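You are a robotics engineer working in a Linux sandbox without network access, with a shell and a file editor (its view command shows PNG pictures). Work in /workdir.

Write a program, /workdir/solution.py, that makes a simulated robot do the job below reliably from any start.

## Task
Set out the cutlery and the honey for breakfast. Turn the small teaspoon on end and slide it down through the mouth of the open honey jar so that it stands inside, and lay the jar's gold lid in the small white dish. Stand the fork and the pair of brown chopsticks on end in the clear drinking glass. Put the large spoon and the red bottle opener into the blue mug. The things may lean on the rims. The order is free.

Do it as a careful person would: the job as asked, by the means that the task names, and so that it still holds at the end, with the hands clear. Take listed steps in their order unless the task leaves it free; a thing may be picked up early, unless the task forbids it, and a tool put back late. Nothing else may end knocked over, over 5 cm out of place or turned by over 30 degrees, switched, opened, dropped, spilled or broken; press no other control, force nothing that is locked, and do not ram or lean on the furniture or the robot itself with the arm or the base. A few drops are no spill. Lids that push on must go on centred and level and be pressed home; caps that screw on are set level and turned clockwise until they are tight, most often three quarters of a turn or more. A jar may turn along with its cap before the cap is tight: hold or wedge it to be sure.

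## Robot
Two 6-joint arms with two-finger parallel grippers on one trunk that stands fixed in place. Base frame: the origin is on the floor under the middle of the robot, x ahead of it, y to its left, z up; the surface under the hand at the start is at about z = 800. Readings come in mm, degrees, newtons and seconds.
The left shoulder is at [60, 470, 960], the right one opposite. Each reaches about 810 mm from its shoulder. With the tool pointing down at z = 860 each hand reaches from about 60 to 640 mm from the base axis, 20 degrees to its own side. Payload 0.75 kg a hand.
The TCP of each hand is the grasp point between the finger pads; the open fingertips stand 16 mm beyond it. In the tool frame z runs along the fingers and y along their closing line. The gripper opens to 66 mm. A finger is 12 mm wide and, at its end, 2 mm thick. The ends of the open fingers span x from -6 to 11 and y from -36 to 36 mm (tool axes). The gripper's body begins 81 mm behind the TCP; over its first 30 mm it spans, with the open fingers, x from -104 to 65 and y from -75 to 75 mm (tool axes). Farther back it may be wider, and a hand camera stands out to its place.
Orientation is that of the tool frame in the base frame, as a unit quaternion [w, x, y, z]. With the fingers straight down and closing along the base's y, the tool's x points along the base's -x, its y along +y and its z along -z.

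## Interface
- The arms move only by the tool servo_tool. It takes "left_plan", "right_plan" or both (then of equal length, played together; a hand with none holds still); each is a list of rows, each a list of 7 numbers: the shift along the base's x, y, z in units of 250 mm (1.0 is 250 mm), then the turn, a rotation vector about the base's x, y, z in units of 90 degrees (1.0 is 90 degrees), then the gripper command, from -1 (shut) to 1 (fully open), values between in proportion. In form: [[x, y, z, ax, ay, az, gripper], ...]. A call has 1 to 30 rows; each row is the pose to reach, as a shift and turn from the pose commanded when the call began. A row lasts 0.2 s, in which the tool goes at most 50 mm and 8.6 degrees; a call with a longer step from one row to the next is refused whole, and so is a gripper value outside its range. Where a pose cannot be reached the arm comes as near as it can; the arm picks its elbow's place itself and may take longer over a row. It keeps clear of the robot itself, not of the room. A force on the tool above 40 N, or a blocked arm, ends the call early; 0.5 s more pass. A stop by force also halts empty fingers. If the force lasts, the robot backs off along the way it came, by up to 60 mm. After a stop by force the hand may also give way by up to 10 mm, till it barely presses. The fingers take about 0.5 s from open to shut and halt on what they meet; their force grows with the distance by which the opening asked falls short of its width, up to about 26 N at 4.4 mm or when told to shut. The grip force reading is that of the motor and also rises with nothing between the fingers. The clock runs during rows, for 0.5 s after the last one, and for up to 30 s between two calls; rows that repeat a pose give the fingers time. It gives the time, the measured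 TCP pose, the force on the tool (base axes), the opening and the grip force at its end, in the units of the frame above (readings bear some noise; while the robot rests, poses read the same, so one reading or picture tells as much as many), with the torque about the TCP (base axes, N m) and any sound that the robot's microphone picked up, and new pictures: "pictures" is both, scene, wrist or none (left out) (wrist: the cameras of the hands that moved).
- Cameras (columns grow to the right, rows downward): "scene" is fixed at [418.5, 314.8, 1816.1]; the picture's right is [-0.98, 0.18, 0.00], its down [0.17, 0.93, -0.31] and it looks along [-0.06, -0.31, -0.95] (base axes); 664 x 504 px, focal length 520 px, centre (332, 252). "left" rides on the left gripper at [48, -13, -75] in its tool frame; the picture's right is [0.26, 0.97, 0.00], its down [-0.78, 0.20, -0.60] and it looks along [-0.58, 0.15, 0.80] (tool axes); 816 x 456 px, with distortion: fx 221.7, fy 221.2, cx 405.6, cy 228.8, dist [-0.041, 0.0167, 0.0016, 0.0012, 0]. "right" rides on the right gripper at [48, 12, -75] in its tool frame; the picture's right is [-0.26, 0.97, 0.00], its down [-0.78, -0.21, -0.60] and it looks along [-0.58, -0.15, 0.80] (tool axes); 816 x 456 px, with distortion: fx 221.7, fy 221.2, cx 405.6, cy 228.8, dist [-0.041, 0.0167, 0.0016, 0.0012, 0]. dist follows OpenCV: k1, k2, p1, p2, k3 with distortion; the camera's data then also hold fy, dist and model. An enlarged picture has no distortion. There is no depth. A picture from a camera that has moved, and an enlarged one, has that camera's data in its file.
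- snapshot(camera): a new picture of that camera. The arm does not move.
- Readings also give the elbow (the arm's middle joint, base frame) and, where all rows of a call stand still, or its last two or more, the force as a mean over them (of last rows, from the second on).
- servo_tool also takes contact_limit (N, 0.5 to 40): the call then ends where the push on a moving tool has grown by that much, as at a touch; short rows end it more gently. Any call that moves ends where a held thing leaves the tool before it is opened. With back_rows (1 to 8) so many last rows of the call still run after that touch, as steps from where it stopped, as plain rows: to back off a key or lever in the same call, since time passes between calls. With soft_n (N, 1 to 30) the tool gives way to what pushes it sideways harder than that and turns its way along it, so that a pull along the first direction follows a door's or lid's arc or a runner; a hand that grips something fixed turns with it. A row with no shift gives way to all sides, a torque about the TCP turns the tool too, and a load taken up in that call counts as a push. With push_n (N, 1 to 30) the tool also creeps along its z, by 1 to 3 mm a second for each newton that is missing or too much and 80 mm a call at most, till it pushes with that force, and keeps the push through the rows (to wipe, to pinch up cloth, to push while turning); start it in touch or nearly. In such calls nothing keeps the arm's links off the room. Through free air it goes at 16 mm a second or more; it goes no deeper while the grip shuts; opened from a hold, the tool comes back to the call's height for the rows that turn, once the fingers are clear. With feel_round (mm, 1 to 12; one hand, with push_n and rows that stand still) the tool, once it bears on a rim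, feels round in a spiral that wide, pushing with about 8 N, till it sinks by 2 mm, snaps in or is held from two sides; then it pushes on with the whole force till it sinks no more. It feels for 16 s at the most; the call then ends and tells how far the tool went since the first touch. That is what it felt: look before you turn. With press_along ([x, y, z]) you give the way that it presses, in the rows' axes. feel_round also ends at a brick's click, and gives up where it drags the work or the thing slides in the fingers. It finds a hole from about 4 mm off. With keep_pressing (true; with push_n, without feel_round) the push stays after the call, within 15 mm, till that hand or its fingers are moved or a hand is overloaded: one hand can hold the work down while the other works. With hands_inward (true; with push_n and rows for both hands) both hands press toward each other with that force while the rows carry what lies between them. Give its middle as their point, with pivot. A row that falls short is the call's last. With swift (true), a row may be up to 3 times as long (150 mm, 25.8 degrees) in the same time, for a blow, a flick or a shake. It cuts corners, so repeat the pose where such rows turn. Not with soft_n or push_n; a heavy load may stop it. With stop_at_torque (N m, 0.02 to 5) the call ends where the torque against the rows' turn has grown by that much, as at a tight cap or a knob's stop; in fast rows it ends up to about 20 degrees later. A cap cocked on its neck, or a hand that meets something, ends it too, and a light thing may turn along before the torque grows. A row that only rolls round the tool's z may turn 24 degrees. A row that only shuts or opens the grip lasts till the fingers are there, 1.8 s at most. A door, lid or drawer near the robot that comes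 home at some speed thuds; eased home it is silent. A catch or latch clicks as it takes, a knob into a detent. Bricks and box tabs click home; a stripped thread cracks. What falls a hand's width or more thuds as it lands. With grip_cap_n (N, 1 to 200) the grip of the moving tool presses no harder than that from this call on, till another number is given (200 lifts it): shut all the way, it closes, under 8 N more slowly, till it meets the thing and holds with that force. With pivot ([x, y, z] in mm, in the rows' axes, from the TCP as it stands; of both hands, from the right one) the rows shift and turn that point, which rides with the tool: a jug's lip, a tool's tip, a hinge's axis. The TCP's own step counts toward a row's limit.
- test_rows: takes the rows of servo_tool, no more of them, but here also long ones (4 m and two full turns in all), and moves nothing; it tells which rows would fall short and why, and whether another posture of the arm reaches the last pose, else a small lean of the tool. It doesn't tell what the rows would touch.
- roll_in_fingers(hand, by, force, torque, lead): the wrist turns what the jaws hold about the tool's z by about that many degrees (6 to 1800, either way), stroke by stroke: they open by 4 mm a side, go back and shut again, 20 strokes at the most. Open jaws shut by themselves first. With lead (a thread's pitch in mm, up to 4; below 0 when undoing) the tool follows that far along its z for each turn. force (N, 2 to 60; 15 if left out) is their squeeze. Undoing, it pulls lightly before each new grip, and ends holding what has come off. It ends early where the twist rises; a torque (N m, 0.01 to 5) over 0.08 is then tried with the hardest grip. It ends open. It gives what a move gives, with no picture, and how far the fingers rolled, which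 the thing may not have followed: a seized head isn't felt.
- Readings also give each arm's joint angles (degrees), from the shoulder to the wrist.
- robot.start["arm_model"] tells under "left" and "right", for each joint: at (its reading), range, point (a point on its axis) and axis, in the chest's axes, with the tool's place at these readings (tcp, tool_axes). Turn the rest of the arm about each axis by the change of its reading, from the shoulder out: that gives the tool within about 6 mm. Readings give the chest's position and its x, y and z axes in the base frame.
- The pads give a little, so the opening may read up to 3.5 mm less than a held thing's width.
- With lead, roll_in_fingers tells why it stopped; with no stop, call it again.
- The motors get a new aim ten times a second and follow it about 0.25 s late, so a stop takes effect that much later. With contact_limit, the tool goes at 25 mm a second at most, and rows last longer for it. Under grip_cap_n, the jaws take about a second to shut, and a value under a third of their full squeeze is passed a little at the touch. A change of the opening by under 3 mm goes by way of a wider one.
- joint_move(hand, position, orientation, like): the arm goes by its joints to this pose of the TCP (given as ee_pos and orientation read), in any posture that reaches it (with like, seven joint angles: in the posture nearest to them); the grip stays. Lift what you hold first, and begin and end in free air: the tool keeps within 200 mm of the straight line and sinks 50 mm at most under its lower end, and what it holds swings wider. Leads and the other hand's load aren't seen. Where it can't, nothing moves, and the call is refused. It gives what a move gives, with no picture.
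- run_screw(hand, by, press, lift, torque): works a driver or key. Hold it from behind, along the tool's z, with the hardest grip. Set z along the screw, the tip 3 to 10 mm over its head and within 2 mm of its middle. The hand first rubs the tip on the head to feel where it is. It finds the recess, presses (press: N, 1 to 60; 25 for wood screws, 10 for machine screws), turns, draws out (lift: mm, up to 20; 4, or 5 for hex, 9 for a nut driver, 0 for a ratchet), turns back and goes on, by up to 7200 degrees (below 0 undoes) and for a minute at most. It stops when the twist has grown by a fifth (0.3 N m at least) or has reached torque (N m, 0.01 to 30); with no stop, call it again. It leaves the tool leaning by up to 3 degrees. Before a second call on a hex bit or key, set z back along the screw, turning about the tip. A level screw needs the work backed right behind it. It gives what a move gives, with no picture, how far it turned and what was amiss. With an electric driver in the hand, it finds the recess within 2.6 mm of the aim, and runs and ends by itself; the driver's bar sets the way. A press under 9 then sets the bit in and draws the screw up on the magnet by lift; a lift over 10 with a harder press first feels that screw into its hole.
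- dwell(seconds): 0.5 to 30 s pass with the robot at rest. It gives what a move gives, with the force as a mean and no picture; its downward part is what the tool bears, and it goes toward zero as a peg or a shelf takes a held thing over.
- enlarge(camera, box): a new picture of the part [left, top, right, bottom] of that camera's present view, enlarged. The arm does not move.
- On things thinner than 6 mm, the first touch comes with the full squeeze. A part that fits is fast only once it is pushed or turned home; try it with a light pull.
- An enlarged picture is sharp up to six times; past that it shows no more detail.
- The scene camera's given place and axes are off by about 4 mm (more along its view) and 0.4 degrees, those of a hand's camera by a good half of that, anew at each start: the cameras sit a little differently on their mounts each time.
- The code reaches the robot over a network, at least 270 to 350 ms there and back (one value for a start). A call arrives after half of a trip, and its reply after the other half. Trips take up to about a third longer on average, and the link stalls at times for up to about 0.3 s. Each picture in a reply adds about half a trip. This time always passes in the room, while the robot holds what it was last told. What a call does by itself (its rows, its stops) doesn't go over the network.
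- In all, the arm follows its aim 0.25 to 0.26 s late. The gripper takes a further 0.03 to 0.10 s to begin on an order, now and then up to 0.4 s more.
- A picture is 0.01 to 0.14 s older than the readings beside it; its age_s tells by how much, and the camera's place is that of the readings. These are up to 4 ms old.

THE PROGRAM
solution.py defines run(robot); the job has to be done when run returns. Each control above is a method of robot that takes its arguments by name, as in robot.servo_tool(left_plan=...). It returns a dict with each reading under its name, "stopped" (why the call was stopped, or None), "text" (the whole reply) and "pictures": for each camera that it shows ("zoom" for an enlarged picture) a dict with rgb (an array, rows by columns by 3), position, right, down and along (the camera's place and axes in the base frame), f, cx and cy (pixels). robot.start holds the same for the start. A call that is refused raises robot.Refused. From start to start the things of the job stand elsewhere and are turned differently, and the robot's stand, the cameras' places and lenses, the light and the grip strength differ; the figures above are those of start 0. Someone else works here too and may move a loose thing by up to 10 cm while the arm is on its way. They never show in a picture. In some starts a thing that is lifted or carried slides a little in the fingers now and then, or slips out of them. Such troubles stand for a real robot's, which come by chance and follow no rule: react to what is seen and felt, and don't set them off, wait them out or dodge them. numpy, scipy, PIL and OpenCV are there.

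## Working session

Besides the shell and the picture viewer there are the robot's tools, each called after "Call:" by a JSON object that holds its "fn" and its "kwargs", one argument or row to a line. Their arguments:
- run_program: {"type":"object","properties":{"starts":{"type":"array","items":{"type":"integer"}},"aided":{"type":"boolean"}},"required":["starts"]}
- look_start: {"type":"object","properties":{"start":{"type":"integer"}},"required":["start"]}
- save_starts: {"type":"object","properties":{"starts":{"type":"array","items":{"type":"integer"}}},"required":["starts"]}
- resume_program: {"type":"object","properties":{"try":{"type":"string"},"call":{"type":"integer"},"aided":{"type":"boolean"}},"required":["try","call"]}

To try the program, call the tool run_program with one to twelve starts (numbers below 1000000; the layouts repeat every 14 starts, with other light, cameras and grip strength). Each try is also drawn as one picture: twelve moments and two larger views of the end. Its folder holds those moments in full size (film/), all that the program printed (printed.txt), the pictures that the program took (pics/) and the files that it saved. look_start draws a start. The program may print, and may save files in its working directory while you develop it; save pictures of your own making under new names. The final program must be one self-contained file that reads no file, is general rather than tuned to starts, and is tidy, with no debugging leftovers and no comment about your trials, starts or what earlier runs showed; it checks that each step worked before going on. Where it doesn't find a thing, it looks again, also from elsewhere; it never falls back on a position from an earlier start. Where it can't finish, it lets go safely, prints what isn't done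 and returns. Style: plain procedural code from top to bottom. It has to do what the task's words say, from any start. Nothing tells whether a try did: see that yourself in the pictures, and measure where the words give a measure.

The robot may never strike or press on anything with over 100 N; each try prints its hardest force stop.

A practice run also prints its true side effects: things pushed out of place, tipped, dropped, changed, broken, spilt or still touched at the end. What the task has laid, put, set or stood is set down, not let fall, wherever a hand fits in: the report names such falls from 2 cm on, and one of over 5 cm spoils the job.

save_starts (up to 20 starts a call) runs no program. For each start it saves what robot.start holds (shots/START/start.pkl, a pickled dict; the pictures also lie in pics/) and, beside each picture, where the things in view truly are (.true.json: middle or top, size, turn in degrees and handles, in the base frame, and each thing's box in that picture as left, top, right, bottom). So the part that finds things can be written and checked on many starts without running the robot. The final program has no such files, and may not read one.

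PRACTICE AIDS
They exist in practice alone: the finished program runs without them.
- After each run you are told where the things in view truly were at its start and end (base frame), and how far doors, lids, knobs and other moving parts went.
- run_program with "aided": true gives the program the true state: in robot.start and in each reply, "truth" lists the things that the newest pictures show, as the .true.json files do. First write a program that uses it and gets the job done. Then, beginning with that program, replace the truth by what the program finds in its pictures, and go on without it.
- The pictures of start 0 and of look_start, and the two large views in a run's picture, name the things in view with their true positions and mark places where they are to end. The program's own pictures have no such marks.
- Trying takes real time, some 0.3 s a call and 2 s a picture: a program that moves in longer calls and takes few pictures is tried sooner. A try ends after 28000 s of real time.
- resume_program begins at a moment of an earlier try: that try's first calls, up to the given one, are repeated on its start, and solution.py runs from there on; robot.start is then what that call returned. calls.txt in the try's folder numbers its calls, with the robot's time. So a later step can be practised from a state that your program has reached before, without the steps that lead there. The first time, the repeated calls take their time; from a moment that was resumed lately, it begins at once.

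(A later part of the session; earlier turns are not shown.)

```bash
cd /workdir; cat src/50_space.py src/60_plan.py
```

```text
# ---------------------------------------------------------------- free space

JOINT_RANGE = np.array([[-120, -98, 28, -169, 24, -169], [120, 64, 165, 169, 116, 169]], float)
WALLS = {"jar": (23, 35, 96), "glass": (34, 39.5, 92), "mug": (35, 39.5, 95), "dish": (39, 42.5, 30), "lid": (-99, 30, 14)}
CLUTTER_HEIGHT = 50.0
PINCH = np.array([2.0, 0.0, 12.0])

# Balls (x, y, z, radius) in the tool's frame. A finger's y counts from its pad.
FINGER = np.array([(2, 2, 12, 5), (2, 4, 1, 8), (-5, 8, -15, 10), (6, 8, -15, 10), (-11, 11, -32, 13), (10, 11, -32, 13),
                   (-17, 13, -50, 15), (14, 13, -50, 15), (-11, 13, -68, 16), (10, 13, -68, 16)], float)
PALM = np.array([(0, y, -88, 26) for y in (-58, -29, 0, 29, 58)]
                + [(-12, 0, -115, 35), (-12, 0, -150, 35), (-92, -8, -116, 27), (-92, 8, -116, 27), (-62, 0, -118, 27),
                   (53, -14, -84, 18), (53, 14, -84, 18), (35, 0, -100, 20), (0, 0, -168, 46), (0, 0, -200, 48)], float)


def balls_at(pose, balls):
    centres = carried(pose, balls[:, :3])
    return np.concatenate([centres, np.broadcast_to(balls[:, 3:], centres.shape[:-1] + (1,))], -1)


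def thing_balls(name):
    """Balls that fill a piece of cutlery, the lid or the mug's handle, in the thing's frame."""
    if name == "lid":
        return np.array([np.r_[22 * heading(a)[:2], 7, 7.5] for a in range(0, 360, 30)])
    if name == "mug":
        return np.array([(x, 0, z, 12) for x in (50, 66) for z in (28, 44, 60, 76)], float)
    x = np.linspace(4, length(name) - 4, 16)
    width, _, below, above = sections(name, x)
    radius = np.maximum(np.minimum(width, 6), np.maximum(width / 2.5, (below + above) / 2))
    rows = [np.c_[spine(name, x) + side * (width - radius)[:, None] * [0, 1, 0], radius][width > radius + 1] for side in (1, -1)]
    return np.vstack([np.c_[spine(name, x), radius]] + rows)


def arm_balls(hand, q, gap):
    """Balls that fill the fingers, the rest of the hand and the forearm, in that order."""
    elbow, wrist, tool = links(hand, q)
    finger = FINGER + [0, gap / 2, 0, 0]
    forearm = np.stack([wrist + t * (elbow - wrist) for t in (0.2, 0.4, 0.6, 0.8, 1)], -2)
    return np.concatenate([balls_at(tool, np.vstack([finger, finger * [1, -1, 1, 1], PALM])),
                           np.concatenate([forearm, 0 * forearm[..., :1] + 42], -1)], -2)


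def distances(balls, obstacles):
    """Each ball's distance from the nearest of the obstacles, which are balls too; far ones come out as 99."""
    room = np.full(balls.shape[:-1], 99.0)
    reach = balls[..., 3:] + obstacles[:, 3].max() + 40
    near = np.all((balls[..., :3] > obstacles[:, :3].min(0) - reach) & (balls[..., :3] < obstacles[:, :3].max(0) + reach), -1)
    if near.any():
        room[near] = (cdist(balls[near][:, :3], obstacles[:, :3]) - obstacles[:, 3]).min(1) - balls[near][:, 3]
    return room


def from_things(balls, without=()):
    """The least distance between these balls and the things on the counter."""
    room = np.full(balls.shape[:-1], 99.0)
    low = balls[..., 2] - balls[..., 3] < TABLE + 280
    part, least = balls[low], room[low]
    for name, pose in state["things"].items():
        if name in without:
            continue
        if name in WALLS:
            inner, outer, height = WALLS[name]
            radius = np.hypot(*(part[:, :2] - place(pose)[:2]).T)
            out, up = np.maximum(inner - radius, radius - outer), part[:, 2] - place(pose)[2] - height
            wall = np.hypot(np.maximum(out, 0), np.maximum(up, 0)) + np.minimum(np.maximum(out, up), 0)
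            least = np.minimum(least, wall - part[:, 3])
        if name in CUTLERY or name == "mug":
            least = np.minimum(least, distances(part, balls_at(pose, thing_balls(name))))
    room[low] = least
    return room.min(-1)


def clearance(hand, q, gap, without=()):
    """Room round the arm at each row of joint angles; the fingers' distance from the counter is not counted."""
    balls = arm_balls(hand, q, gap)
    x, y, z, r = np.moveaxis(balls, -1, 0)
    row = min([place(state["things"][name])[0] for name in FLOOR if name in state["things"]], default=0)
    floor = np.where(x + r > row, TABLE + CLUTTER_HEIGHT, TABLE + 10)
    room = np.minimum(np.minimum(770 - x, 620 - np.abs(y)), np.where(np.arange(len(r.T)) < 2 * len(FINGER), 999, z - floor)) - r
    other = OTHER[hand]
    stands = np.array([np.r_[SHOULDER[h] - drop * UP, 85] for h in HANDS for drop in (20, 110)])
    arm = arm_balls(other, joints(other), FULL_OPENING) + [0, 0, 0, 12]
    robot = np.minimum(distances(balls, arm).min(-1), distances(balls[..., :-5, :], stands).min(-1))
    return np.minimum(np.minimum(room.min(-1), robot), from_things(balls, without))


def joint_room(hand, q):
    """Degrees to the nearest end of the range that the program uses."""
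    q = q - state["errors"][hand]
    return np.minimum(q - JOINT_RANGE[0], JOINT_RANGE[1] - q).min(-1)


def shortfall(value, wanted):
    """Zero where the value is at least what is wanted, one where it is zero, and growing as a square."""
    return np.maximum(1 - value / wanted, 0) ** 2


def route(hand, goal, gap, held=None):
    """A short, smooth and free path of joint angles to the goal, or None. held is (name, pose in the hand)."""
    start = joints(hand)
    without = held[:1] if held else ()
    other = arm_balls(OTHER[hand], joints(OTHER[hand]), FULL_OPENING)

    def paths(bends, count):
        t = np.linspace(0, 1, count)[:, None]
        return start + t * (goal - start) + np.sin(np.pi * t * [1, 2, 3]) @ bends.reshape(-1, 3, 6)

    def room_along(q):
        tool = forward(hand, q)
        room = np.minimum(clearance(hand, q, gap, without), place(tool)[..., 2] - TABLE - 18)
        if not held:
            return room, place(tool)
        balls = balls_at(tool @ held[1], thing_balls(held[0]))
        free = np.minimum((balls[..., 2] - balls[..., 3] - TABLE).min(-1), distances(balls, other).min(-1))
        return np.minimum(room, np.minimum(free, from_things(balls, without))), balls[..., :3].mean(-2)

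    def score(bends, _):
        q = paths(bends, 26)
        room, track = room_along(q)
        steps = np.diff(track, axis=1)
        cost = (np.sum(np.diff(q, axis=1) ** 2, (1, 2)) / 1000 + np.sum(steps ** 2, (1, 2)) / (1000 if held else 8000)
                + np.sum(shortfall(room, 35) + 10 * shortfall(room, 14) + 3 * shortfall(joint_room(hand, q), 3), 1))
        return -cost - (track[..., 2].mean(1) / 25 if held else 0)

    for size in (0, 1, 2):
        spread = size * np.outer([1, 0.5, 0.3], [8, 10, 12, 15, 15, 15]).ravel()
        bends = search(score, spread, range(14), 300, 120)[0] if size else spread
        q = paths(bends, 120)[0]
        room = room_along(q)[0]
        wanted = min(room[0] - 2, room[-1] - 2, 8 if size else 35)
        if room.min() >= wanted and joint_room(hand, q).min() >= min(joint_room(hand, start), 0) - 2 and (size or not held):
            return q
    return None


def line(hand, a, b):
    """Joint angles along the straight way from pose a to pose b."""
    t = np.linspace(0, 1, 12)[:, None]
    return inverse(hand, shift(place(a) + t * (place(b) - place(a))) @ turn(t * turn_between(a, b)) @ shift(-place(a)) @ a)


# ---------------------------------------------------------------- moving

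def droop(hand, q):
    """By how much each joint rests off its command through weight, and by how much more or less through friction."""
    def energy(q):
        elbow, wrist, tool = links(hand, q)
        return 9.81e-3 * (0.9 * carried(tool, [[-20, 0, -110]])[..., 0, 2] + 0.48 * wrist[..., 2] + 0.89 * elbow[..., 2])

    torque = (energy(q[..., None, :]) - energy(q[..., None, :] + 0.01 * np.eye(6))) / np.radians(0.01)
    return ([0, 0.29, 0.35, 0, 0, 0] + torque * [0, 0.135, 0, 0.7, 0.22, 0],
            0.85 * ([0.2, 0.54, 0.5, 0.18, 0.4, 0.3] + np.abs(torque) * [0, 0.075, 0, 0, 0, 0]))


def follow(robot, hand, path, gap=None, pace=1.0, rest=2):
    """Take the hand along a path of true joint angles, with the fingers at gap; False if the move was stopped."""
    arm = state["arms"][hand]
    arm["gap"] = arm["gap"] if gap is None else gap
    q = np.vstack([joints(hand), path])
    q = np.array([np.interp(np.linspace(0, len(q) - 1, 600), np.arange(len(q)), column) for column in q.T]).T
    sag, friction = droop(hand, q)
    slack = [arm["slack"]]
    for step in np.diff(q, axis=0):
        slack.append(np.clip(slack[-1] + step / 0.06, -1, 1))
    ahead = q + friction * slack - sag
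    commands = arm["aim"] + ahead - ahead[0]

    tools = forward(hand, commands)
    rows_needed = np.r_[0, np.cumsum(np.maximum(norm(np.diff(place(tools), axis=0), axis=1) / 30,
                                                norm(turn_between(tools[:-1], tools[1:]), axis=1) / 6))] / pace
    marks = np.linspace(0, rows_needed[-1], int(rows_needed[-1]) + 2)[1:]
    stops = np.array([np.interp(marks, rows_needed, column) for column in commands.T]).T
    stops = np.vstack([stops] + [stops[-1]] * rest)
    for part in np.array_split(stops, -(-len(stops) // 30)):
        base, tools = forward(hand, arm["aim"]), forward(hand, part)
        rows = np.c_[(place(tools) - place(base)) / 250, turn_between(base, tools) / 90,
                     np.full(len(part), 2 * arm["gap"] / FULL_OPENING - 1)]
        state["reply"] = robot.servo_tool(**{hand + "_plan": rows.tolist()})
        arm["aim"] = part[-1]
        if state["reply"]["stopped"]:
            q = joints(hand)
            arm.update(aim=q - state["errors"][hand] - droop(hand, q)[0], slack=np.zeros(6))
            return False
    arm["slack"] = slack[-1]
    keep("follow", (hand, q[-1], joints(hand), arm["aim"], arm["slack"], arm["gap"], state["errors"][hand]))  # DEV
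    return True


def reach(robot, hand, tool, gap=None, pace=0.6, within=1.5):
    """Go straight to a pose of the tool and correct till it is reached; False if the move was stopped."""
    for attempt in range(4):
        now = hand_pose(hand)
        if attempt and norm(place(tool) - place(now)) < within and norm(turn_between(now, tool)) < within / 2:
            break
        if not follow(robot, hand, line(hand, now, tool)[1:], gap, pace):
            return False
    return True


def travel(robot, hand, goal, gap=None, held=None):
    """Go to these joint angles round all that is in the way; False if there is no way or the move was stopped."""
    path = route(hand, goal, max(opening(hand), gap or 0), held)
    return path is not None and follow(robot, hand, path[1:], gap, 0.8 if held else 1.2)


def set_fingers(robot, hand, gap):
    return follow(robot, hand, joints(hand), gap, rest=4)


def parking(hand):
    return tool_pose([270, -SIDE[hand] * 480, 1060], SIDE[hand] * 30, 10)


def park(robot, hand):
    """Take an empty hand out of the scene camera's way."""
    goal = inverse(hand, parking(hand))
    return np.abs(goal - joints(hand)).max() < 4 or travel(robot, hand, goal, FULL_OPENING)
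# ---------------------------------------------------------------- planning

# Where a piece may be held: which end goes down (1 the head, -1 the handle), the grip's distance from the
# handle's end, and a cost.
HOLDS = {"teaspoon": [(1, 22, 0), (1, 14, 0.3)],
         "bottle opener": [(1, 32, 0), (1, 22, 0.3)],
         "large spoon": [(1, 66, 0.5), (1, 50, 0.7), (-1, 108, 0)],
         "fork": [(1, 84, 0.3), (1, 66, 0.5), (-1, 110, 0)],
         "chopsticks": [(1, 112, 0), (1, 92, 0.2), (-1, 112, 0.2), (-1, 128, 0.5)]}
LOOK_HEIGHT, LIFT, RIM_GAP, DROP, BACK_OFF = 90.0, 35.0, 18.0, 4.0, 70.0
IMPOSSIBLE = 1000.0


def barred(allowed):
    return np.where(allowed, 0, IMPOSSIBLE)


def breadth(name, x):
    return 2 * ROUND["lid"][1][0] if name == "lid" else 2 * float(sections(name, x)[0])


def grasp_pose(name, pose, hold):
    """The tool's pose for a hold on a thing that lies at this pose; the lower fingertip is on the counter."""
    if name == "lid":
        spot, azimuth = carried(pose, [7 * UP])[0], hold["azimuth"]
    else:
        spot, azimuth = carried(pose, [spine(name, hold["x"])])[0], bearing(hold["end"] * pose[:3, 0])
    tool = spin("z", azimuth) @ spin("x", hold["bank"]) @ tool_pose(np.zeros(3), 0, hold["tilt"], hold["roll"])
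    tips = carried(tool, [(x, y * hold["gap"] / 2, 16) for x in (-4, 8) for y in (-1, 1)])
    height = TABLE + (6 if name == "lid" else 0) - tips[:, 2].min()
    return shift(np.r_[(spot - axes(tool) @ PINCH)[:2], height]) @ tool


def grasps(name, pose):
    """The holds that a hand can take on a thing at this pose, each with its cost; the best comes first."""
    if name == "lid":
        holds = [dict(azimuth=azimuth, tilt=tilt, roll=roll, bank=0, gap=FULL_OPENING, end=0, x=0, cost=tilt / 20)
                 for azimuth in range(0, 360, 20) for tilt, roll in ((0, 0), (14, 0), (14, 180), (26, 0))]
    else:
        holds = [dict(end=end, x=x, tilt=tilt, roll=roll, bank=bank, gap=breadth(name, x) + (22 if bank == 0 else 16),
                      cost=cost + ((tilt - 14) / 22) ** 2 + (bank / 9) ** 2)
                 for end, x, cost in HOLDS[name] for tilt in (-22, -12, -3, 6, 14, 22, 30)
                 for roll in (0, 180) for bank in (0, -10, 10, -19, 19)]
    tools = np.array([grasp_pose(name, pose, hold) for hold in holds])
    found = []
    for hand in HANDS:
        q = inverse(hand, shift(np.outer([0, LIFT, LOOK_HEIGHT], UP)) @ tools[:, None])
        spare = np.where(np.ptp(q, axis=1).max(-1) < 60, joint_room(hand, q).min(-1), -1)
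        for k in np.flatnonzero(spare > 0):
            room = clearance(hand, q[k], holds[k]["gap"], [name]).min()
            if room > 2:
                cost = holds[k]["cost"] + 4 * shortfall(room, 16) + 2 * shortfall(spare[k], 10)
                found.append(dict(holds[k], hand=hand, tool=tools[k], lifted=q[k, 1], cost=cost))
    return sorted(found, key=lambda hold: hold["cost"])


def ends(name, end):
    """The middle of the part that goes down first, and the direction toward it, in a piece's frame."""
    low, high = (spine(name, x) for x in (length(name) - 22, 10)[::end])
    return low, unit(low - high)


def settings(name, hold, in_hand):
    """Poses of the tool that would leave a held thing in its vessel, with their costs."""
    vessel = GOALS[name]
    bottom = place(state["things"][vessel]) + (FLOOR[vessel] + DROP) * UP
    if name == "lid":
        return shift(bottom + 7 * UP) @ spin("z", np.arange(0, 360, 15)) @ inv(in_hand), np.zeros(24)
    shared = any(GOALS[other] == vessel for other in state["done"])
    spots = [(0, 0)] + ([(r, a) for r in (11, 20) for a in range(0, 360, 45)] if shared else [(8, 180)] * (vessel != "jar"))
    o = options(azimuth=np.arange(-150, 151, 12.5), lean=(0, 7) if vessel == "jar" else (0, 12), spot=np.arange(len(spots)))
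    low, down = ends(name, hold["end"])
    tools = tool_pose(np.zeros(3), o["azimuth"], 90 - hold["tilt"] - o["lean"], 180 - hold["roll"])
    now = axes(tools @ in_hand) @ down
    wanted = -unit(UP + np.tan(np.radians(o["lean"]))[:, None] * heading(o["azimuth"]))
    tools = turn(unit(np.cross(now, wanted)) * angle_between(now, wanted)[:, None]) @ tools
    radius, angle = np.array(spots)[o["spot"]].T
    target = bottom + radius[:, None] * heading(o["azimuth"] + angle)
    balls = balls_at(tools @ in_hand, thing_balls(name))
    offset = np.c_[carried(tools @ in_hand, [low])[:, 0, :2], (balls[..., 2] - balls[..., 3]).min(-1)]
    return shift(target - offset) @ tools, np.where(o["lean"] > 0, 0, 0.4 if vessel == "jar" else 1.5)


def release_gap(name, hold):
    return breadth(name, hold["x"]) + (4 if name == "lid" else 24)


def placing(name, hold, in_hand, start, near=0.0):
    """The best way to put a held thing into its vessel, coming from the joint angles start, or None.

    It tells the tool's poses above the rim, at the release and drawn back. near favours ways close to start.
    """
    hand, vessel = hold["hand"], GOALS[name]
    down, cost = settings(name, hold, in_hand)
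    rise = WALLS[vessel][2] - FLOOR[vessel] - DROP + RIM_GAP
    away = 0 * place(down) + 50 * UP if name == "lid" else 10 * UP - BACK_OFF * unit(down[:, :3, 2] * [1, 1, 0])
    steps = np.stack([0 * away + t * rise * UP for t in (1, 0.75, 0.5, 0.25, 0)] + [away / 2, away], 1)
    tools = shift(steps) @ down[:, None]
    q = inverse(hand, tools)
    spare = np.where(np.abs(np.diff(q, axis=1)).max((1, 2)) < 25, joint_room(hand, q).min(-1), -1)
    ok = np.flatnonzero(spare > 0)
    if not len(ok):
        return None
    tools, q = tools[ok], q[ok]
    without = [name, vessel] if name == "lid" else [name]
    room = clearance(hand, q, release_gap(name, hold), without).min(-1)
    inside = from_things(balls_at(tools[:, :5] @ in_hand, thing_balls(name)), [name]).min(-1)
    change = norm(q[:, 0] - start, axis=-1)
    cost = (cost[ok] + 5 * shortfall(room, 18) + 5 * shortfall(inside, 12) + 2 * shortfall(spare[ok], 10)
            + (change / 170) ** 2 + near * change + barred((room > 1) & (inside > -3)))
    k = cost.argmin()
    if cost[k] >= IMPOSSIBLE:
        return None
    return {"above": tools[k, 0], "down": tools[k, 4], "back": tools[k, 6], "joints": q[k], "cost": cost[k],
            "room": room[k], "inside": inside[k]}


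def best_plan(name, pose, limit=40):
    """The cheapest pair of a hold and a placing for a thing that lies at this pose, or None."""
    best = None
    for hold in grasps(name, pose)[:limit]:
        if best and hold["cost"] > best["cost"] - 1:
            break
        way = placing(name, hold, inv(hold["tool"]) @ pose, hold["lifted"])
        if way and (not best or hold["cost"] + way["cost"] < best["cost"]):
            best = {"hold": hold, "way": way, "cost": hold["cost"] + way["cost"]}
    return best


def viewpoint(hand, targets, worker, across):
    """Joint angles from which a hand's camera sees the targets, best along the direction across, or None.

    worker holds the balls of the other arm in the postures that it is going to take.
    """
    o = options(azimuth=np.arange(-170, 171, 10), tilt=(45, 58, 70), distance=(240, 300, 370, 450), roll=(0, 180))
    sight = tool_pose(np.zeros(3), o["azimuth"], o["tilt"], o["roll"])
    eyes = targets.mean(0) - o["distance"][:, None] * sight[:, :3, 2]
    q = inverse(hand, shift(eyes) @ sight @ spin("y", 20) @ shift([-48, 0, 75]))
    ok = joint_room(hand, q) > 2
    q, eyes, sight, distance = q[ok], eyes[ok], sight[ok, :3, 2], o["distance"][ok]
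    if not len(q):
        return None
    room = np.minimum(clearance(hand, q, FULL_OPENING), distances(arm_balls(hand, q, FULL_OPENING), worker).min(-1) - 20)
    rays = targets[:, None] + np.linspace(45, 240, 10)[:, None] * unit(eyes[:, None] - targets)[:, :, None]
    rays = np.concatenate([rays, 0 * rays[..., :1]], -1)
    hidden = np.minimum(distances(rays, worker).min(-1), from_things(rays))
    cost = (4 * shortfall(room, 40) + 4 * shortfall(hidden, 12).clip(0, 1).mean(-1) + distance / 300 + 2 * (1 - np.abs(sight @ across))
            + norm(q - joints(hand), axis=-1) / 200 + barred(room > 15))
    return q[cost.argmin()] if cost.min() < IMPOSSIBLE else None
```

```bash
cd /workdir; cat dev/exp2.py dev/build.py dev/wrap.py dev/lib.py
```

```text
LOOKOUTS = (([430, 250, 1000], 0, -25), ([480, 100, 1000], 80, -20), ([480, 200, 1010], -130, -20),
            ([400, 200, 1020], -30, 30), ([520, 250, 1000], -90, 10), ([380, 130, 1020], 40, -10))
NAMES={'teaspoon':'teaspoon','spoon':'large spoon','fork':'fork','bottle opener':'bottle opener','chopsticks':'chopsticks','honey jar':'jar','tumbler':'glass','mug':'mug','dip dish':'dish','lid':'lid'}
def last_truth():
    out = {}
    for e in _LOG:
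        if e[0] != 'keep' and not isinstance(e[2], str):
            for t in e[2].get('truth') or []:
                if t['name'] in NAMES: out.pop((t['name'], 'top' in t), 0); out[t['name'], 'top' in t] = t
    return list(out.values())
def true_poses(truth):
    out={}
    for t in truth:
        n=NAMES.get(t['name'])
        if n in CUTLERY and 'centre' in t: out[n]=shift(np.r_[t['centre'][:2],TABLE])@spin('z',t['yaw'])@shift([-length(n)/2,0,0])
        elif n and 'top' in t: out[n]=shift(np.r_[t['top'][:2],TABLE])@spin('z',t['yaw'])
        elif n=='mug' and 'centre' in t: out[n]=shift(np.r_[t['centre'][:2],TABLE])@spin('z',t['yaw'])@shift([-18.5,0,0])
        elif n and n!='mug' and 'centre' in t: out[n]=shift(np.r_[t['centre'][:2],TABLE])
    return out
def truth_of(name):
    return [(t['centre'], t['yaw'], t['tilt'], t['foot_top_z']) for t in last_truth() if NAMES.get(t['name']) == name and 'centre' in t]

def scene_tiles(robot):
    return [close_up(robot, "scene", plane((x - 150, x + 151, y - 140, y + 141), 10))
            for x in (350, 640) for y in (-380, -125, 130, 390)]

def around(name, pose, margin):
    if name in CUTLERY:
        points = carried(pose, thing_balls(name)[:, :3])
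    else:
        points = carried(pose, [r * heading(a) + z * UP for r, z in ROUND[name] for a in range(0, 360, 45)])
    return (points[:, None] + margin * np.vstack([np.eye(3), -np.eye(3)])).reshape(-1, 3)

def survey(robot, tiles=None):
    for hand in HANDS: park(robot, hand)
    snapshot(robot, 'scene'); T = true_poses(last_truth())
    tiles = tiles or [close_up(robot, "scene", plane((230, 700, y - 170, y + 171), 10)) for y in (-230, 40, 310)]
    out = []
    for name, pose in T.items():
        if name in state['done']: continue
        if name in state['things'] and norm(place(pose) - place(state['true'][name])) < 3: continue
        state['true'][name] = pose
        state['things'][name], s = fit(name, tiles, pose, [6, 6, 0, 0, 0, 4 * (name in CUTLERY)])
        out.append('%s %.2f %s' % (name, s, place(state['things'][name])[:2] - place(pose)[:2]))
    note('survey', *out)
    keep('survey', (tiles, T, state['things'], state['done']))

def touch_down(robot, hand, tool):
    for depth in (2, 5, 8):
        goal = shift(-depth * UP) @ tool
        follow(robot, hand, line(hand, hand_pose(hand), goal)[1:], pace=0.25)
        note('touch', depth, place(hand_pose(hand)) - place(tool), state['reply'][hand + '_wrist_force'])
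        if place(hand_pose(hand))[2] > place(goal)[2] + 1.5: break

def do(robot, name):
    things = state['things']; vessel = GOALS[name]
    plan = best_plan(name, things[name])
    if not plan: note('no plan'); return False
    hold, way = plan['hold'], plan['way']; hand = hold['hand']; other = OTHER[hand]
    note(name, {k: v for k, v in hold.items() if k not in ('tool', 'lifted')}, 'az', bearing(way['down'][:3, 2]).round(), way['cost'], way['room'], way['inside'])
    H = inv(hold['tool']) @ things[name]
    worker = arm_balls(hand, np.vstack([hold['lifted'], inverse(hand, shift(LOOK_HEIGHT * UP) @ hold['tool']), way['joints'][[0, 4, 6]]]), 40).reshape(-1, 4)
    top = WALLS[vessel][2]
    q = viewpoint(other, place(things[vessel]) + np.outer([top, top + 35, top + 85], UP), worker, way['down'][:3, 1])
    if q is None or not travel(robot, other, q, FULL_OPENING): note('no viewpoint')
    frame = np.vstack([around(vessel, things[vessel], 20), around(name, way['above'] @ H, 30)])
    before = {c: close_up(robot, c, frame) for c in (other, 'scene')}
    def watch():
        return [dict(close_up(robot, c, frame), before=before[c]['rgb']) for c in before]
    if not travel(robot, hand, inverse(hand, shift(LOOK_HEIGHT * UP) @ hold['tool']), FULL_OPENING): note('no way there'); return False
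    view = close_up(robot, hand, around(name, things[name], 25))
    pose, s = fit(name, [view], things[name], [6, 6, 0, 0, 0, 4 * (name in CUTLERY)])
    note('wrist look %.2f' % s, place(pose) - place(things[name]), turn_between(things[name], pose), truth_of(name))
    keep('look', (name, view, things[name], pose, last_truth()))
    if s < 0.2: return False
    things[name] = pose
    tool = grasp_pose(name, pose, hold)
    reach(robot, hand, shift((22 if name == 'lid' else 14) * UP) @ tool, hold['gap'])
    note('above', place(hand_pose(hand)) - place(tool), turn_between(tool, hand_pose(hand)))
    keep('near', (name, snapshot(robot, hand), pose, last_truth()))
    if name == 'lid': reach(robot, hand, tool, pace=0.25); note('at', place(hand_pose(hand)) - place(tool))
    else: touch_down(robot, hand, tool)
    set_fingers(robot, hand, 0)
    note('shut', opening(hand), breadth(name, hold['x']), state['reply'][hand + '_finger_force'], place(hand_pose(hand)) - place(tool))
    H = inv(hand_pose(hand)) @ pose
    H = shift([0, -carried(H, [spine(name, hold['x']) if name in CUTLERY else np.zeros(3)])[0, 1], 0]) @ H
    ok = follow(robot, hand, line(hand, hand_pose(hand), shift(LIFT * UP) @ tool)[1:], pace=0.4)
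    keep('lifted', (name, snapshot(robot, hand), hand_pose(hand) @ H, last_truth()))
    note('lifted', opening(hand), truth_of(name))
    way = placing(name, hold, H, joints(hand))
    if ok and way: ok = travel(robot, hand, way['joints'][0], held=(name, H)) and reach(robot, hand, way['above'], within=3)
    if not ok or not way:
        note('lost', opening(hand)); set_fingers(robot, hand, 40); follow(robot, hand, line(hand, hand_pose(hand), shift(40 * UP) @ hand_pose(hand))[1:]); return False
    views = watch(); own = snapshot(robot, hand); views = views + [own]
    tool = hand_pose(hand)
    pose, s = fit(name, views, tool @ H, [8, 2, 3, 2, 6, 2] if name in CUTLERY else [3, 2, 3, 2, 4, 0], tool @ shift(PINCH))
    vp, vs = fit(vessel, list(before.values()), things[vessel], [4, 4, 0, 0, 0, 0])
    D = shift(-PINCH) @ inv(tool) @ pose @ inv(H) @ shift(PINCH)
    note('hover %.2f' % s, opening(hand), 'in hand', place(D), turn_between(np.eye(4), D), 'vessel %.2f' % vs, place(vp) - place(things[vessel]), truth_of(name), truth_of(vessel))
    keep('hover', (name, views, own, tool, H, pose, vp, hold, last_truth()))
    if s > 0.2: H = inv(tool) @ pose
    things[vessel] = vp
    way = placing(name, hold, H, joints(hand), 0.1) or way
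    reach(robot, hand, way['above'])
    reach(robot, hand, shift(20 * UP) @ way['down'], pace=0.4, within=3)
    follow(robot, hand, line(hand, hand_pose(hand), way['down'])[1:], pace=0.25)
    keep('down', (name, watch(), hand_pose(hand) @ H, last_truth()))
    note('down', place(hand_pose(hand)) - place(way['down']), opening(hand), truth_of(name), 'lowest', carried(hand_pose(hand) @ H, thing_balls(name)[:, :3])[:, 2].min().round())
    set_fingers(robot, hand, release_gap(name, hold))
    follow(robot, hand, line(hand, hand_pose(hand), way['back'])[1:], pace=0.4)
    views = watch()
    note('left', truth_of(name), truth_of(vessel))
    keep('left', (name, views, way['down'] @ H, things[vessel], hold, last_truth()))
    things[name] = way['down'] @ H
    if name != 'lid' and truth_of(name):
        c = np.array(truth_of(name)[0][0]); az = bearing(c - place(things[vessel])); S = things[name]
        low, down = ends(name, hold['end']); p = carried(S, [low])[0]
        now = axes(S) @ down; foot = place(things[vessel]) - 14 * heading(az) + (p[2] - TABLE - 4) * UP
        wanted = unit(foot - (place(things[vessel]) + (WALLS[vessel][0] - 4) * heading(az) + top * UP))
        things[name] = shift(foot) @ turn(unit(np.cross(now, wanted)) * angle_between(now, wanted)) @ shift(-p) @ S
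    state['done'].append(name)
    return True

def run(robot):
    state.update(reply=robot.start, errors={k: np.zeros(6) for k in EXPECTED_ERRORS}, things={}, done=[], arms={}, true={})
    state['lenses'] = {c: view_of(p, c) for c, p in robot.start['pictures'].items()}
    for hand in HANDS:
        q = inverse(hand, parking(hand))
        x, y, z, w = Rotation.from_matrix(axes(parking(hand))).as_quat()
        state['reply'] = robot.joint_move(hand=hand, position=place(parking(hand)).tolist(), orientation=[w, x, y, z], like=np.insert(q, 2, 0).tolist())
        state['arms'][hand] = {'aim': q, 'slack': np.zeros(6), 'gap': FULL_OPENING}
    tiles = scene_tiles(robot)
    views = []
    for hand in HANDS:
        s = -SIDE[hand]
        for (x, y, z), az, tilt in LOOKOUTS:
            q = inverse(hand, tool_pose([x, s * y, z], s * az, tilt))
            if joint_room(hand, q) > 0 and travel(robot, hand, q): views.append(snapshot(robot, hand))
            else: note('lookout', hand, q)
        park(robot, hand)
    note(calibrate(tiles, views), [agreeing(m) for m in state['matches']], state['errors'])
    keep('errors', state['errors']); keep('calib', (tiles, views))
    survey(robot, tiles)
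    for name in GOALS:
        for attempt in range(3):
            ok = do(robot, name)
            survey(robot)
            if ok: break
"""build.py final | dev [main-file] : put solution.py together from src/"""
import sys, glob
mode = sys.argv[1]
parts = sorted(glob.glob('/workdir/src/*.py'))
if len(sys.argv) > 2:
    parts = [p for p in parts if not p.endswith('90_main.py')] + [sys.argv[2]]
text = '\n\n\n'.join(open(p).read().strip('\n') for p in parts) + '\n'
if mode == 'final':
    text = ''.join(l for l in text.splitlines(True) if not l.rstrip().endswith('# DEV'))
else:
    text += open('/workdir/dev/wrap.py').read()
open('/workdir/solution.py', 'w').write(text)


import pickle as _pickle, time as _time, traceback as _tb
np.set_printoptions(precision=1, suppress=True, linewidth=200)
_LOG = []
_run = run
def note(*a):
    print('   [%d t=%.0f]' % (sum(1 for e in _LOG if e[0] not in ('start', 'keep')), state.get('reply', {}).get('t', 0)), *a, flush=True)
def keep(tag, obj):
    _LOG.append(('keep', tag, _copy(obj)))
def _copy(o):
    if isinstance(o, dict): return {k: _copy(v) for k, v in o.items() if k not in ('field', 'fields')}
    if isinstance(o, (list, tuple)): return type(o)(_copy(v) for v in o)
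    if isinstance(o, np.ndarray) and o.size < 5000: return o.copy()
    return o
class _Rec:
    def __init__(s, r):
        s._r = r; s.start = r.start; s.Refused = r.Refused
        _LOG.append(('start', {}, r.start))
    def __getattr__(s, n):
        f = getattr(s._r, n)
        def g(**k):
            try:
                r = f(**k)
            except s.Refused as e:
                _LOG.append((n, k, str(e))); note('REFUSED', n, e); raise
            _LOG.append((n, k, r))
            if r.get('stopped'): note('stopped', n, r['stopped'])
            return r
        return g
def run(robot):
    try:
        _run(_Rec(robot))
    except Exception:
        print(_tb.format_exc())
    _pickle.dump(_LOG, open('log.pkl', 'wb'))
import sys,pickle,time,glob
for f in sorted(glob.glob('/workdir/src/*.py')): exec(compile(open(f).read(),f,'exec'))
np.set_printoptions(precision=1,suppress=True,linewidth=200)
def note(*a): print(*a)
def keep(*a): pass
def load(d): return pickle.load(open(f'/workdir/runs/{d}/log.pkl','rb'))
def kept(L,tag): return [e[2] for e in L if e[0]=='keep' and e[1]==tag]
def save(name,im): cv2.imwrite(f'/workdir/pics/{name}.png',np.clip(im,0,255).astype(np.uint8)[...,::-1] if im.ndim==3 else np.clip(im,0,255).astype(np.uint8))
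def sheet(ims,cols):
    h=max(i.shape[0] for i in ims); w=max(i.shape[1] for i in ims)
    out=np.zeros((h*((len(ims)+cols-1)//cols),w*cols,3),np.float32)
    for k,i in enumerate(ims):
        if i.ndim==2: i=i[...,None]
        out[k//cols*h:k//cols*h+i.shape[0],k%cols*w:k%cols*w+i.shape[1]]=i
    return out
def bright(im,g=0.7): return np.ascontiguousarray(255*(np.clip(im,0,255)/255.)**g,dtype=np.float32)
def views_in(L):
    """all pictures of a log as (call index, view); sets state['reply'] along the way"""
    out=[]; n=0; state['reply']=L[0][2]
    for e in L[1:]:
        if e[0]=='keep': continue
        n+=1
        if isinstance(e[2],str): continue
        if e[0] in('snapshot','enlarge'):
            cam=e[1]['camera']; out.append((n,view_of(list(e[2]['pictures'].values())[0],cam)))
        elif 'left_ee_pos' in e[2]: state['reply']=e[2]
    return out
def zero(): state['errors']={k:np.zeros(6) for k in EXPECTED_ERRORS}
NAMES={'teaspoon':'teaspoon','spoon':'large spoon','fork':'fork','bottle opener':'bottle opener','chopsticks':'chopsticks','honey jar':'jar','tumbler':'glass','mug':'mug','dip dish':'dish','lid':'lid'}
def true_poses(truth):
    out={}
    for t in truth:
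        n=NAMES.get(t['name'])
        if n in CUTLERY and 'centre' in t: out[n]=shift(np.r_[t['centre'][:2],TABLE])@spin('z',t['yaw'])@shift([-length(n)/2,0,0])
        elif n and 'top' in t: out[n]=shift(np.r_[t['top'][:2],TABLE])@spin('z',t['yaw'])
        elif n=='mug' and 'centre' in t: out[n]=shift(np.r_[t['centre'][:2],TABLE])@spin('z',t['yaw'])@shift([-18.5,0,0])
        elif n and n!='mug' and 'centre' in t: out[n]=shift(np.r_[t['centre'][:2],TABLE])
    return out
def draw(view,items,crop=True,size=None,g=0.7,diff=False,margin=25):
    im=bright(view['rgb'],g) if not diff else np.ascontiguousarray(np.clip(128+1.5*(view['rgb'].astype(np.float32)-view['before']),0,255))
    U=[]
    for name,pose,col in items:
        st=outline(name,place(inv(pose)@camera_pose(view))); U.append((project(view,carried(pose,st.mean(1))),col))
    A=np.vstack([u for u,c in U]); lo=np.zeros(2,int); h,w=im.shape[:2]
    if crop:
        lo=np.clip(A.min(0)-margin,0,[w-8,h-8]).astype(int); hi=np.clip(A.max(0)+margin,lo+8,[w,h]).astype(int); im=im[lo[1]:hi[1],lo[0]:hi[0]]
    k=1 if size is None else min(size[0]/im.shape[1],size[1]/im.shape[0])
    im=cv2.resize(im,None,fx=k,fy=k,interpolation=cv2.INTER_LINEAR if k>1 else cv2.INTER_AREA)
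    for u,col in U:
        for p in (u-lo+0.5)*k-0.5: cv2.circle(im,(int(round(p[0])),int(round(p[1]))),1,col,-1)
    return im
def label(im,t): cv2.putText(im,t,(3,13),0,0.45,(255,255,0),1); return im
def moves(L):
    """when things' true places changed"""
    last={}; n=0; out=[]
    for e in L:
        if e[0]=='keep' or isinstance(e[2],str): continue
        n+=1; r=e[2]
        if 'left_ee_pos' in r: R=r
        for t in r.get('truth') or []:
            if t['name'] in NAMES and 'centre' in t:
                c=np.array(t['centre']); k=t['name']
                if k in last and norm(c-last[k][0])>8 and abs(c[2]-last[k][0][2])<4:
                    out.append((k,'call',last[k][2],n-1,'by',c-last[k][0],t['yaw']-last[k][1],'hand dist',[round(norm(np.array(R[h+'_ee_pos'])-last[k][0])) for h in HANDS],'before',last[k][3]))
                last[k]=(c,t['yaw'],n-1,[round(norm(np.array(R[h+'_ee_pos'])-c)) for h in HANDS])
    return out
```

View /workdir/start0/pics/000_scene.png

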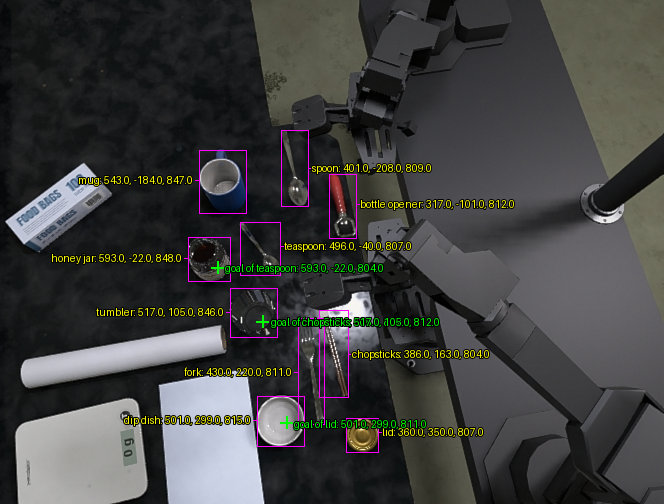

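```bash
cd /workdir; cat dev/mk1.py dev/t21.py dev/t22.py dev/t17.py; ls runs/006_start1 runs/006_start1/film; cat runs/006_start1/printed.txt | head -80
```

```text
exec(open('/workdir/dev/lib.py').read())
zero(); D=[]
for k in range(14):
    L=load(('006' if k<2 else '007')+f'_start{k}')
    tiles=kept(L,'calib')[0][0] if k<2 else kept(L,'tiles')[0]
    T=true_poses(L[0][2]['truth'])
    for t in tiles: t.pop('field',0)
    F={}
    for n in T: F[n],s=fit(n,tiles,T[n],[6,6,0,0,0,3*(n in CUTLERY)]); print(n[:4],'%.2f'%s,end=' ')
    print(len(T))
    D.append((tiles,T,F)); del L
pickle.dump(D,open('dev/tiles.pkl','wb'))
exec(open('/workdir/dev/lib.py').read())
zero(); D=pickle.load(open('dev/tiles.pkl','rb')); ims=[]
for n in CUTLERY:
    xs=np.arange(-10,240,1/7); ys=np.arange(-24,24,1/7); X,Y=np.meshgrid(xs,ys); Z=sections(n,X)[1]
    P=np.stack([X,Y,Z],-1); acc=[]
    for tiles,T,F in D:
        im,seen=mosaic(tiles,carried(F[n],P.reshape(-1,3)).reshape(P.shape)); acc.append(im)
    im=bright(np.median(acc,0),0.8)
    for x in range(0,240,10): cv2.line(im,(int((x+10)*7),0),(int((x+10)*7),14 if x%50==0 else 6),(255,255,0),1)
    for s in outline(n,np.array([80,0,5000.]))[:,0]: cv2.circle(im,(int((s[0]+10)*7),int((s[1]+24)*7)),1,(0,255,0),-1)
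    ims.append(im)
save('a',sheet(ims,1))
exec(open('/workdir/dev/lib.py').read())
zero(); D=pickle.load(open('dev/tiles.pkl','rb'))
rs=np.arange(15,48,0.25); zs=np.arange(-4,106,0.5)
def table(view,pose,part):
    eye=camera_pose(view); b=bearing(place(eye)-place(pose))
    f=edge_field(view['rgb']); out=np.zeros((len(zs),len(rs))); n=0
    R,Z=np.meshgrid(rs,zs)
    for a in b+part+np.arange(-70,71,10):
        P=[project(view,place(pose)+R[...,None]*heading(a+d)+Z[...,None]*UP,eye) for d in (-3,3)]
        dx,dy=np.moveaxis(P[1]-P[0],-1,0); g=pick(f,(P[0]+P[1])/2)
        out+=(g[...,0]*(dx*dx-dy*dy)+g[...,1]*2*dx*dy)/(dx*dx+dy*dy+0.1); n+=1
    return out/n
rows=[]
sets={n:[] for n in ROUND}; obs={n:[] for n in ROUND}
for tiles,T,F in D:
    for n in ROUND:
        c=[t for t in tiles if shows(t,place(F[n])+np.array([[0,0,0],[0,0,90],[30,30,90],[-30,-30,90],[30,-30,90],[-30,30,90]])).all()]
        off=np.median([place(F[m])-place(T[m]) for m in ('lid','dish','mug')],0)
        if c: sets[n].append([table(c[0],shift(off)@T[n],p) for p in (0,180)])
for d in ('006_start0','006_start1'):
    L=load(d); state['errors']=kept(L,'errors')[-1]; S=kept(L,'survey')[0][2]
    for v in kept(L,'calib')[0][1]:
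        for n in ROUND:
            if shows(v,place(S[n])+np.array([[0,0,0],[0,0,90.]])).all() and norm(place(camera_pose(v))-place(S[n]))<420: obs[n].append([table(v,S[n],p) for p in (0,180)])
    del L
ims=[]
for src in (sets,obs):
  for n in ROUND:
    m=np.mean(src[n],0); im=np.dstack([m[0],m[1],m[1]])*450
    im=cv2.resize(np.clip(im,0,255).astype(np.float32)[::-1],None,fx=2.5,fy=2.5)
    for r,z in ROUND[n]: cv2.circle(im,(int((r-15)*10),int((106-z)*5)),4,(255,255,0),1)
    for r in range(15,48,5): cv2.putText(im,str(r),(int((r-15)*10),545),0,0.35,(255,255,0))
    for z in range(0,101,20): cv2.putText(im,str(z),(0,int((106-z)*5)),0,0.35,(255,255,0))
    ims.append(label(im,'    '+n+' %d'%len(src[n])))
save('a',sheet(ims,5))
exec(open('/workdir/dev/lib.py').read())
zero()
def fake(poses):
    r={}
    for h,p in poses.items():
        x,y,z,w=Rotation.from_matrix(axes(p)).as_quat(); r[h+'_ee_pos']=place(p); r[h+'_orientation']=[w,x,y,z]; r[h+'_opening']=66
    state['reply']=r
for k in (map(int,sys.argv[1:]) if len(sys.argv)>1 else range(14)):
    T=true_poses(__import__('json').load(open(glob.glob(f'shots/{k}/pics/*scene*.true.json')[0]))['things'])
    if len(T)<10: print(k,'missing',[n for n in list(GOALS)+list(FLOOR) if n not in T])
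    state['things']=T; state['done']=[]
    for n in GOALS:
        if n not in T or GOALS[n] not in T: continue
        fake({h:parking(h) for h in HANDS}); t=time.time()
        p=best_plan(n,T[n]); t1=time.time()-t
        if not p: print(k,n,'NONE',len(grasps(n,T[n])),place(T[n]),bearing(T[n][:3,0]),place(T[GOALS[n]])); del T[n]; continue
        h,w=p['hold'],p['way']; H=inv(h['tool'])@T[n]
        worker=arm_balls(h['hand'],np.vstack([h['lifted'],w['joints'][[0,4,6]]]),40).reshape(-1,4)
        v=viewpoint(OTHER[h['hand']],place(T[GOALS[n]])+np.outer([96,130,180],UP),worker,w['down'][:3,1])
        fake({h['hand']:forward(h['hand'],h['lifted']),OTHER[h['hand']]:forward(OTHER[h['hand']],v) if v is not None else parking(OTHER[h['hand']])}); t=time.time()
        r=route(h['hand'],w['joints'][0],10,(n,H))
        print(k,n[:6],h['hand'][0],'end',h['end'],'x',h['x'],'t',h['tilt'],'r',h['roll'],'b',h['bank'],'c %.1f %.1f'%(h['cost'],w['cost']),'az %.0f room %.0f in %.0f'%(bearing(w['down'][:3,2]),w['room'],w['inside']),'view' if v is not None else 'NOVIEW','' if r is not None else 'NOROUTE','%.1fs %.1fs'%(t1,time.time()-t))
        # where it would stand
        S=w['down']@H
        if n!='lid':
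            low,down=ends(n,h['end']); c=carried(S,[low])[0]; az=bearing(w['down'][:3,2])
            S=shift(c-12*heading(az))@turn(heading(az+90)*(32-angle_between(axes(S)@down,-UP)))@shift(-c)@S
        T[n]=S; state['done'].append(n)
runs/006_start1:
calls.txt
film
film.png
log.pkl
pics
printed.txt
solution.py

runs/006_start1/film:
00_0s.png
01_30s.png
02_65s.png
03_101s.png
04_131s.png
05_170s.png
06_223s.png
07_273s.png
08_350s.png
09_407s.png
10_480s.png
11_536s.png
   [38 t=79] {'left': 6, 'right': 6} [233, 190, 197, 47, 65, 151, 168, 101, 106, 73, 63, 101] {'left': array([ 0.7,  0.2, -0. , -2. , -0. , -4.9]), 'right': array([ 0.2,  0.2, -0.3, -0.2,  0.7,  0.1]), 'left camera': array([-0.8,  0.9,  1.9, -0.2, -0.2, -0.1]), 'right camera': array([ 1.1, -0.1, -1. ,  0. ,  0.2,  0.1]), 'scene camera': array([ 0.4,  1. ,  0.8, -0.1,  0.3, -0.2])}
   [40 t=101] survey jar 0.28 [0.7 2.4] glass 0.28 [0.2 0. ] teaspoon 0.44 [1.  0.6] fork 0.50 [0.3 1.4] chopsticks 0.55 [-2.4  1.9] bottle opener 0.51 [-1.9 -1.7] mug 0.38 [-1.2  1. ] large spoon 0.54 [-0.3 -3.1] lid 0.54 [0.3 0.4] dish 0.61 [-0.2 -0.1]
   [40 t=101] lid {'azimuth': 0, 'tilt': 0, 'roll': 0, 'bank': 0, 'gap': 66.0, 'end': 0, 'x': 0, 'cost': np.float64(0.0), 'hand': 'left'} az 15.0 0.24025393339651863 54.99999999999977 9.499999999999982
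   [46 t=117] wrist look 0.55 [-0.8 -0.1  0. ] [0. 0. 0.] [([310.0, 250.0, 807.0], -90.0, 0, [800.0, 814.0])]
   [49 t=123] above [-0.9  1.2 22. ] [ 0.3  0.3 -0.4]
   [54 t=131] at [-1.   1.9 -0.4]
   [55 t=133] shut 58.4 59.0 28.0 [-1.5  2.5 -0.5]
   [57 t=135] lifted 58.4 [([310.0, 248.0, 844.0], -90.0, 1, [836.0, 852.0])]
   [62 t=144] hover 0.39 58.4 in hand [-0.8 -0.3  6.4] [ 2.  -0.5  0. ] vessel 0.24 [-0.1  0.1  0. ] [([418.0, 320.0, 863.0], -75.0, 0, [856.0, 871.0])] [([419.0, 322.0, 815.0], 36.0, 0, [800.0, 830.0])]
   [67 t=151] down [-0.   0.3 -0.4] 58.4 [([418.0, 321.0, 835.0], -75.0, 2, [827.0, 843.0])] lowest 827.0
   [71 t=157] left [([418.0, 322.0, 818.0], -74.0, 3, [810.0, 826.0])] [([419.0, 322.0, 815.0], 36.0, 0, [800.0, 830.0])]
   [78 t=169] survey
   [78 t=169] teaspoon {'end': 1, 'x': 14, 'tilt': 6, 'roll': 180, 'bank': 0, 'gap': 30.8, 'cost': np.float64(0.4322314049586777), 'hand': 'right'} az 50.0 1.9033863259873107 21.648343804851592 8.814945056137013
   [83 t=184] wrist look 0.37 [ 0.5 -1.3  0. ] [ 0.   0.  -0.4] [([289.0, -149.0, 807.0], 25.0, 1, [800.0, 814.0])]
   [84 t=187] above [-0.3 -0.2 13.6] [-0.1  0.3 -0.1]
   [86 t=190] touch 2 [ 0.1  0.2 -1.2] [1.7, 1.3, 10.7]
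   [87 t=191] touch 5 [-0.   0.5 -1.3] [-0.6, -1.0, 22.1]
   [88 t=193] shut 8.0 8.8 28.6 [ 2.7 -1.9 -1.4]
   [90 t=196] lifted 8.0 [([286.0, -146.0, 838.0], 25.0, 11, [826.0, 849.0])]
   [96 t=212] hover 0.27 7.9 in hand [-1.2 -0.5  2.9] [-1.4  0.9 -1.6] vessel 0.21 [-2.  -1.3  0. ] [([549.0, -120.0, 985.0], 67.0, 92, [915.0, 1055.0])] [([547.0, -120.0, 848.0], -168.0, 0, [800.0, 896.0])]
   [102 t=223] down [-0.1 -0.   0.1] 7.9 [([543.0, -122.0, 880.0], 96.0, 93, [810.0, 950.0])] lowest 815.0
   [106 t=229] left [([553.0, -107.0, 872.0], -135.0, 77, [801.0, 942.0])] [([547.0, -120.0, 848.0], -168.0, 0, [800.0, 896.0])]
   [112 t=240] survey
   [112 t=240] bottle opener {'end': 1, 'x': 32, 'tilt': 14, 'roll': 0, 'bank': 0, 'gap': 45.6, 'cost': np.float64(0.0), 'hand': 'right'} az -13.0 0.4002920881353273 18.04280756012247 11.901727603858726
   [117 t=254] wrist look 0.47 [-0.1  2.   0. ] [0.  0.  1.2] [([290.0, -304.0, 812.0], 119.0, 0, [800.0, 823.0])]
   [118 t=257] above [ 0.8  0.1 15.1] [-0.1 -0.5 -0.1]
   [120 t=259] touch 2 [0.3 0.2 0.8] [-9.1, -3.3, 15.3]
   [121 t=261] shut 21.7 23.6 28.1 [-1.2 -0.6  0.7]
   [123 t=263] lifted 21.7 [([293.0, -303.0, 843.0], 118.0, 6, [829.0, 857.0])]
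   [128 t=274] hover 0.30 21.7 in hand [0.8 1.7 0.7] [ 0.8  5.1 -0.8] vessel 0.39 [0.3 0.7 0. ] [([568.0, -242.0, 987.0], 163.0, 79, [916.0, 1059.0])] [([582.0, -234.0, 847.0], 23.0, 0, [800.0, 895.0])]
   [133 t=284] down [-0.8  2.4  1.5] 21.7 [([563.0, -234.0, 888.0], 162.0, 73, [817.0, 958.0])] lowest 818.0
   [137 t=290] left [([571.0, -240.0, 870.0], 164.0, 57, [803.0, 936.0])] [([582.0, -234.0, 847.0], 23.0, 0, [800.0, 895.0])]
   [143 t=303] survey
   [143 t=303] large spoon {'end': -1, 'x': 108, 'tilt': 22, 'roll': 180, 'bank': 0, 'gap': 28.42, 'cost': np.float64(0.3321646251968459), 'hand': 'right'} az 63.0 4.662481430954231 17.116620607867933 4.402931921838675
   [148 t=329] wrist look 0.50 [ 1.5 -0.9  0. ] [ 0.   0.  -0.1] [([433.0, -332.0, 809.0], -83.0, 0, [800.0, 818.0])]
   [149 t=332] above [-0.2 -0.7 12.9] [-0.   0.3 -0.2]
   [151 t=335] touch 2 [0.4 1.2 0.1] [0.5, -2.7, 9.3]
   [152 t=337] shut 3.3 6.42 27.8 [0.7 1.7 0.3]
   [154 t=339] lifted 3.3 [([433.0, -336.0, 840.0], -83.0, 8, [829.0, 852.0])]
   [160 t=356] hover 0.30 3.3 in hand [ 1.5 -0.9 -0. ] [ 1.7 -0.5  0.1] vessel 0.34 [-0.5 -0.7  0. ] [([569.0, -264.0, 1000.0], 62.0, 87, [905.0, 1095.0])] [([582.0, -234.0, 847.0], 23.0, 0, [800.0, 895.0])]
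   [165 t=366] down [ 0.3 -1.1  0.5] 3.3 [([569.0, -265.0, 902.0], 55.0, 87, [807.0, 997.0])] lowest 816.0
   [169 t=372] left [([539.0, -252.0, 880.0], -172.0, 46, [806.0, 955.0])] [([582.0, -234.0, 847.0], 23.0, 0, [800.0, 895.0])]
   [176 t=385] survey
   [176 t=385] fork {'end': 1, 'x': 84, 'tilt': 14, 'roll': 0, 'bank': 0, 'gap': 28.48, 'cost': np.float64(0.3), 'hand': 'left'} az 0.0 0.30486507112910616 28.196632327452107 12.78700785679802
   [181 t=398] wrist look 0.53 [-0.3  2.7  0. ] [0.  0.  0.2] [([366.0, 91.0, 811.0], -91.0, 0, [800.0, 822.0])]
   [182 t=401] above [ 0.7  0.4 13.5] [ 0. -0.  0.]
   [184 t=404] touch 2 [ 1.2 -0.6 -0.8] [3.7, -1.9, 9.4]
   [185 t=405] touch 5 [ 1.4 -0.6 -0.8] [3.8, -1.5, 13.4]
   [186 t=407] shut 23.5 6.48 27.9 [-0.1 -1.  -0.7]
   [188 t=410] lifted 23.5 [([366.0, 154.0, 840.0], -91.0, 2, [827.0, 852.0])]
   [193 t=421] hover 0.12 23.5 in hand [21.2 -0.1 -4.7] [ 1.4 -1.  -0.5] vessel 0.30 [-0.3 -0.1  0. ] [([467.0, 35.0, 1064.0], 177.0, 79, [966.0, 1162.0])] [([444.0, 37.0, 846.0], 108.0, 0, [800.0, 892.0])]
   [201 t=435] down [ 0.5 -0.8  1.1] 23.5 [([466.0, 35.0, 971.0], 176.0, 79, [873.0, 1069.0])] lowest 823.0
   [205 t=441] left [([461.0, 63.0, 890.0], -121.0, 58, [802.0, 978.0])] [([444.0, 37.0, 846.0], 108.0, 0, [800.0, 892.0])]
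   [211 t=455] survey
   [211 t=455] chopsticks {'end': 1, 'x': 92, 'tilt': 22, 'roll': 180, 'bank': 0, 'gap': 35.99473684210526, 'cost': np.float64(0.427780324131965), 'hand': 'right'} az 25.0 1.5421092023470266 35.295058219386306 6.141732728214862
   [216 t=476] wrist look 0.61 [ 0.5 -7.2  0. ] [0.  0.  0.2] [([313.0, 59.0, 804.0], 94.0, 0, [800.0, 809.0])]
   [217 t=479] above [ 0.6  0.2 12.6] [ 0.  -0.   0.2]
   [219 t=482] touch 2 [ 0.3 -1.2 -2.9] [-6.8, -11.1, 2.5]
   [220 t=483] touch 5 [ 1.1 -0.5 -3. ] [5.1, 2.9, 12.8]
   [221 t=485] shut 12.2 13.994736842105263 27.6 [ 0.4  0.2 -3.1]
   [223 t=488] lifted 12.2 [([313.0, 59.0, 839.0], 93.0, 1, [834.0, 844.0])]
   [229 t=504] hover 0.29 12.2 in hand [-5.5 -0.2  3.4] [ 0.3 -0.4  0.5] vessel 0.28 [0.2 0.8 0. ] [([447.0, 53.0, 1022.0], -165.0, 78, [908.0, 1135.0])] [([444.0, 37.0, 846.0], 108.0, 0, [800.0, 892.0])]
   [237 t=518] down [-0.3  0.3  0.7] 12.1 [([441.0, 51.0, 925.0], -160.0, 77, [812.0, 1038.0])] lowest 822.0
   [241 t=524] left [([478.0, 59.0, 906.0], -149.0, 54, [812.0, 1000.0])] [([444.0, 37.0, 846.0], 108.0, 0, [800.0, 892.0])]
   [247 t=534] survey
```

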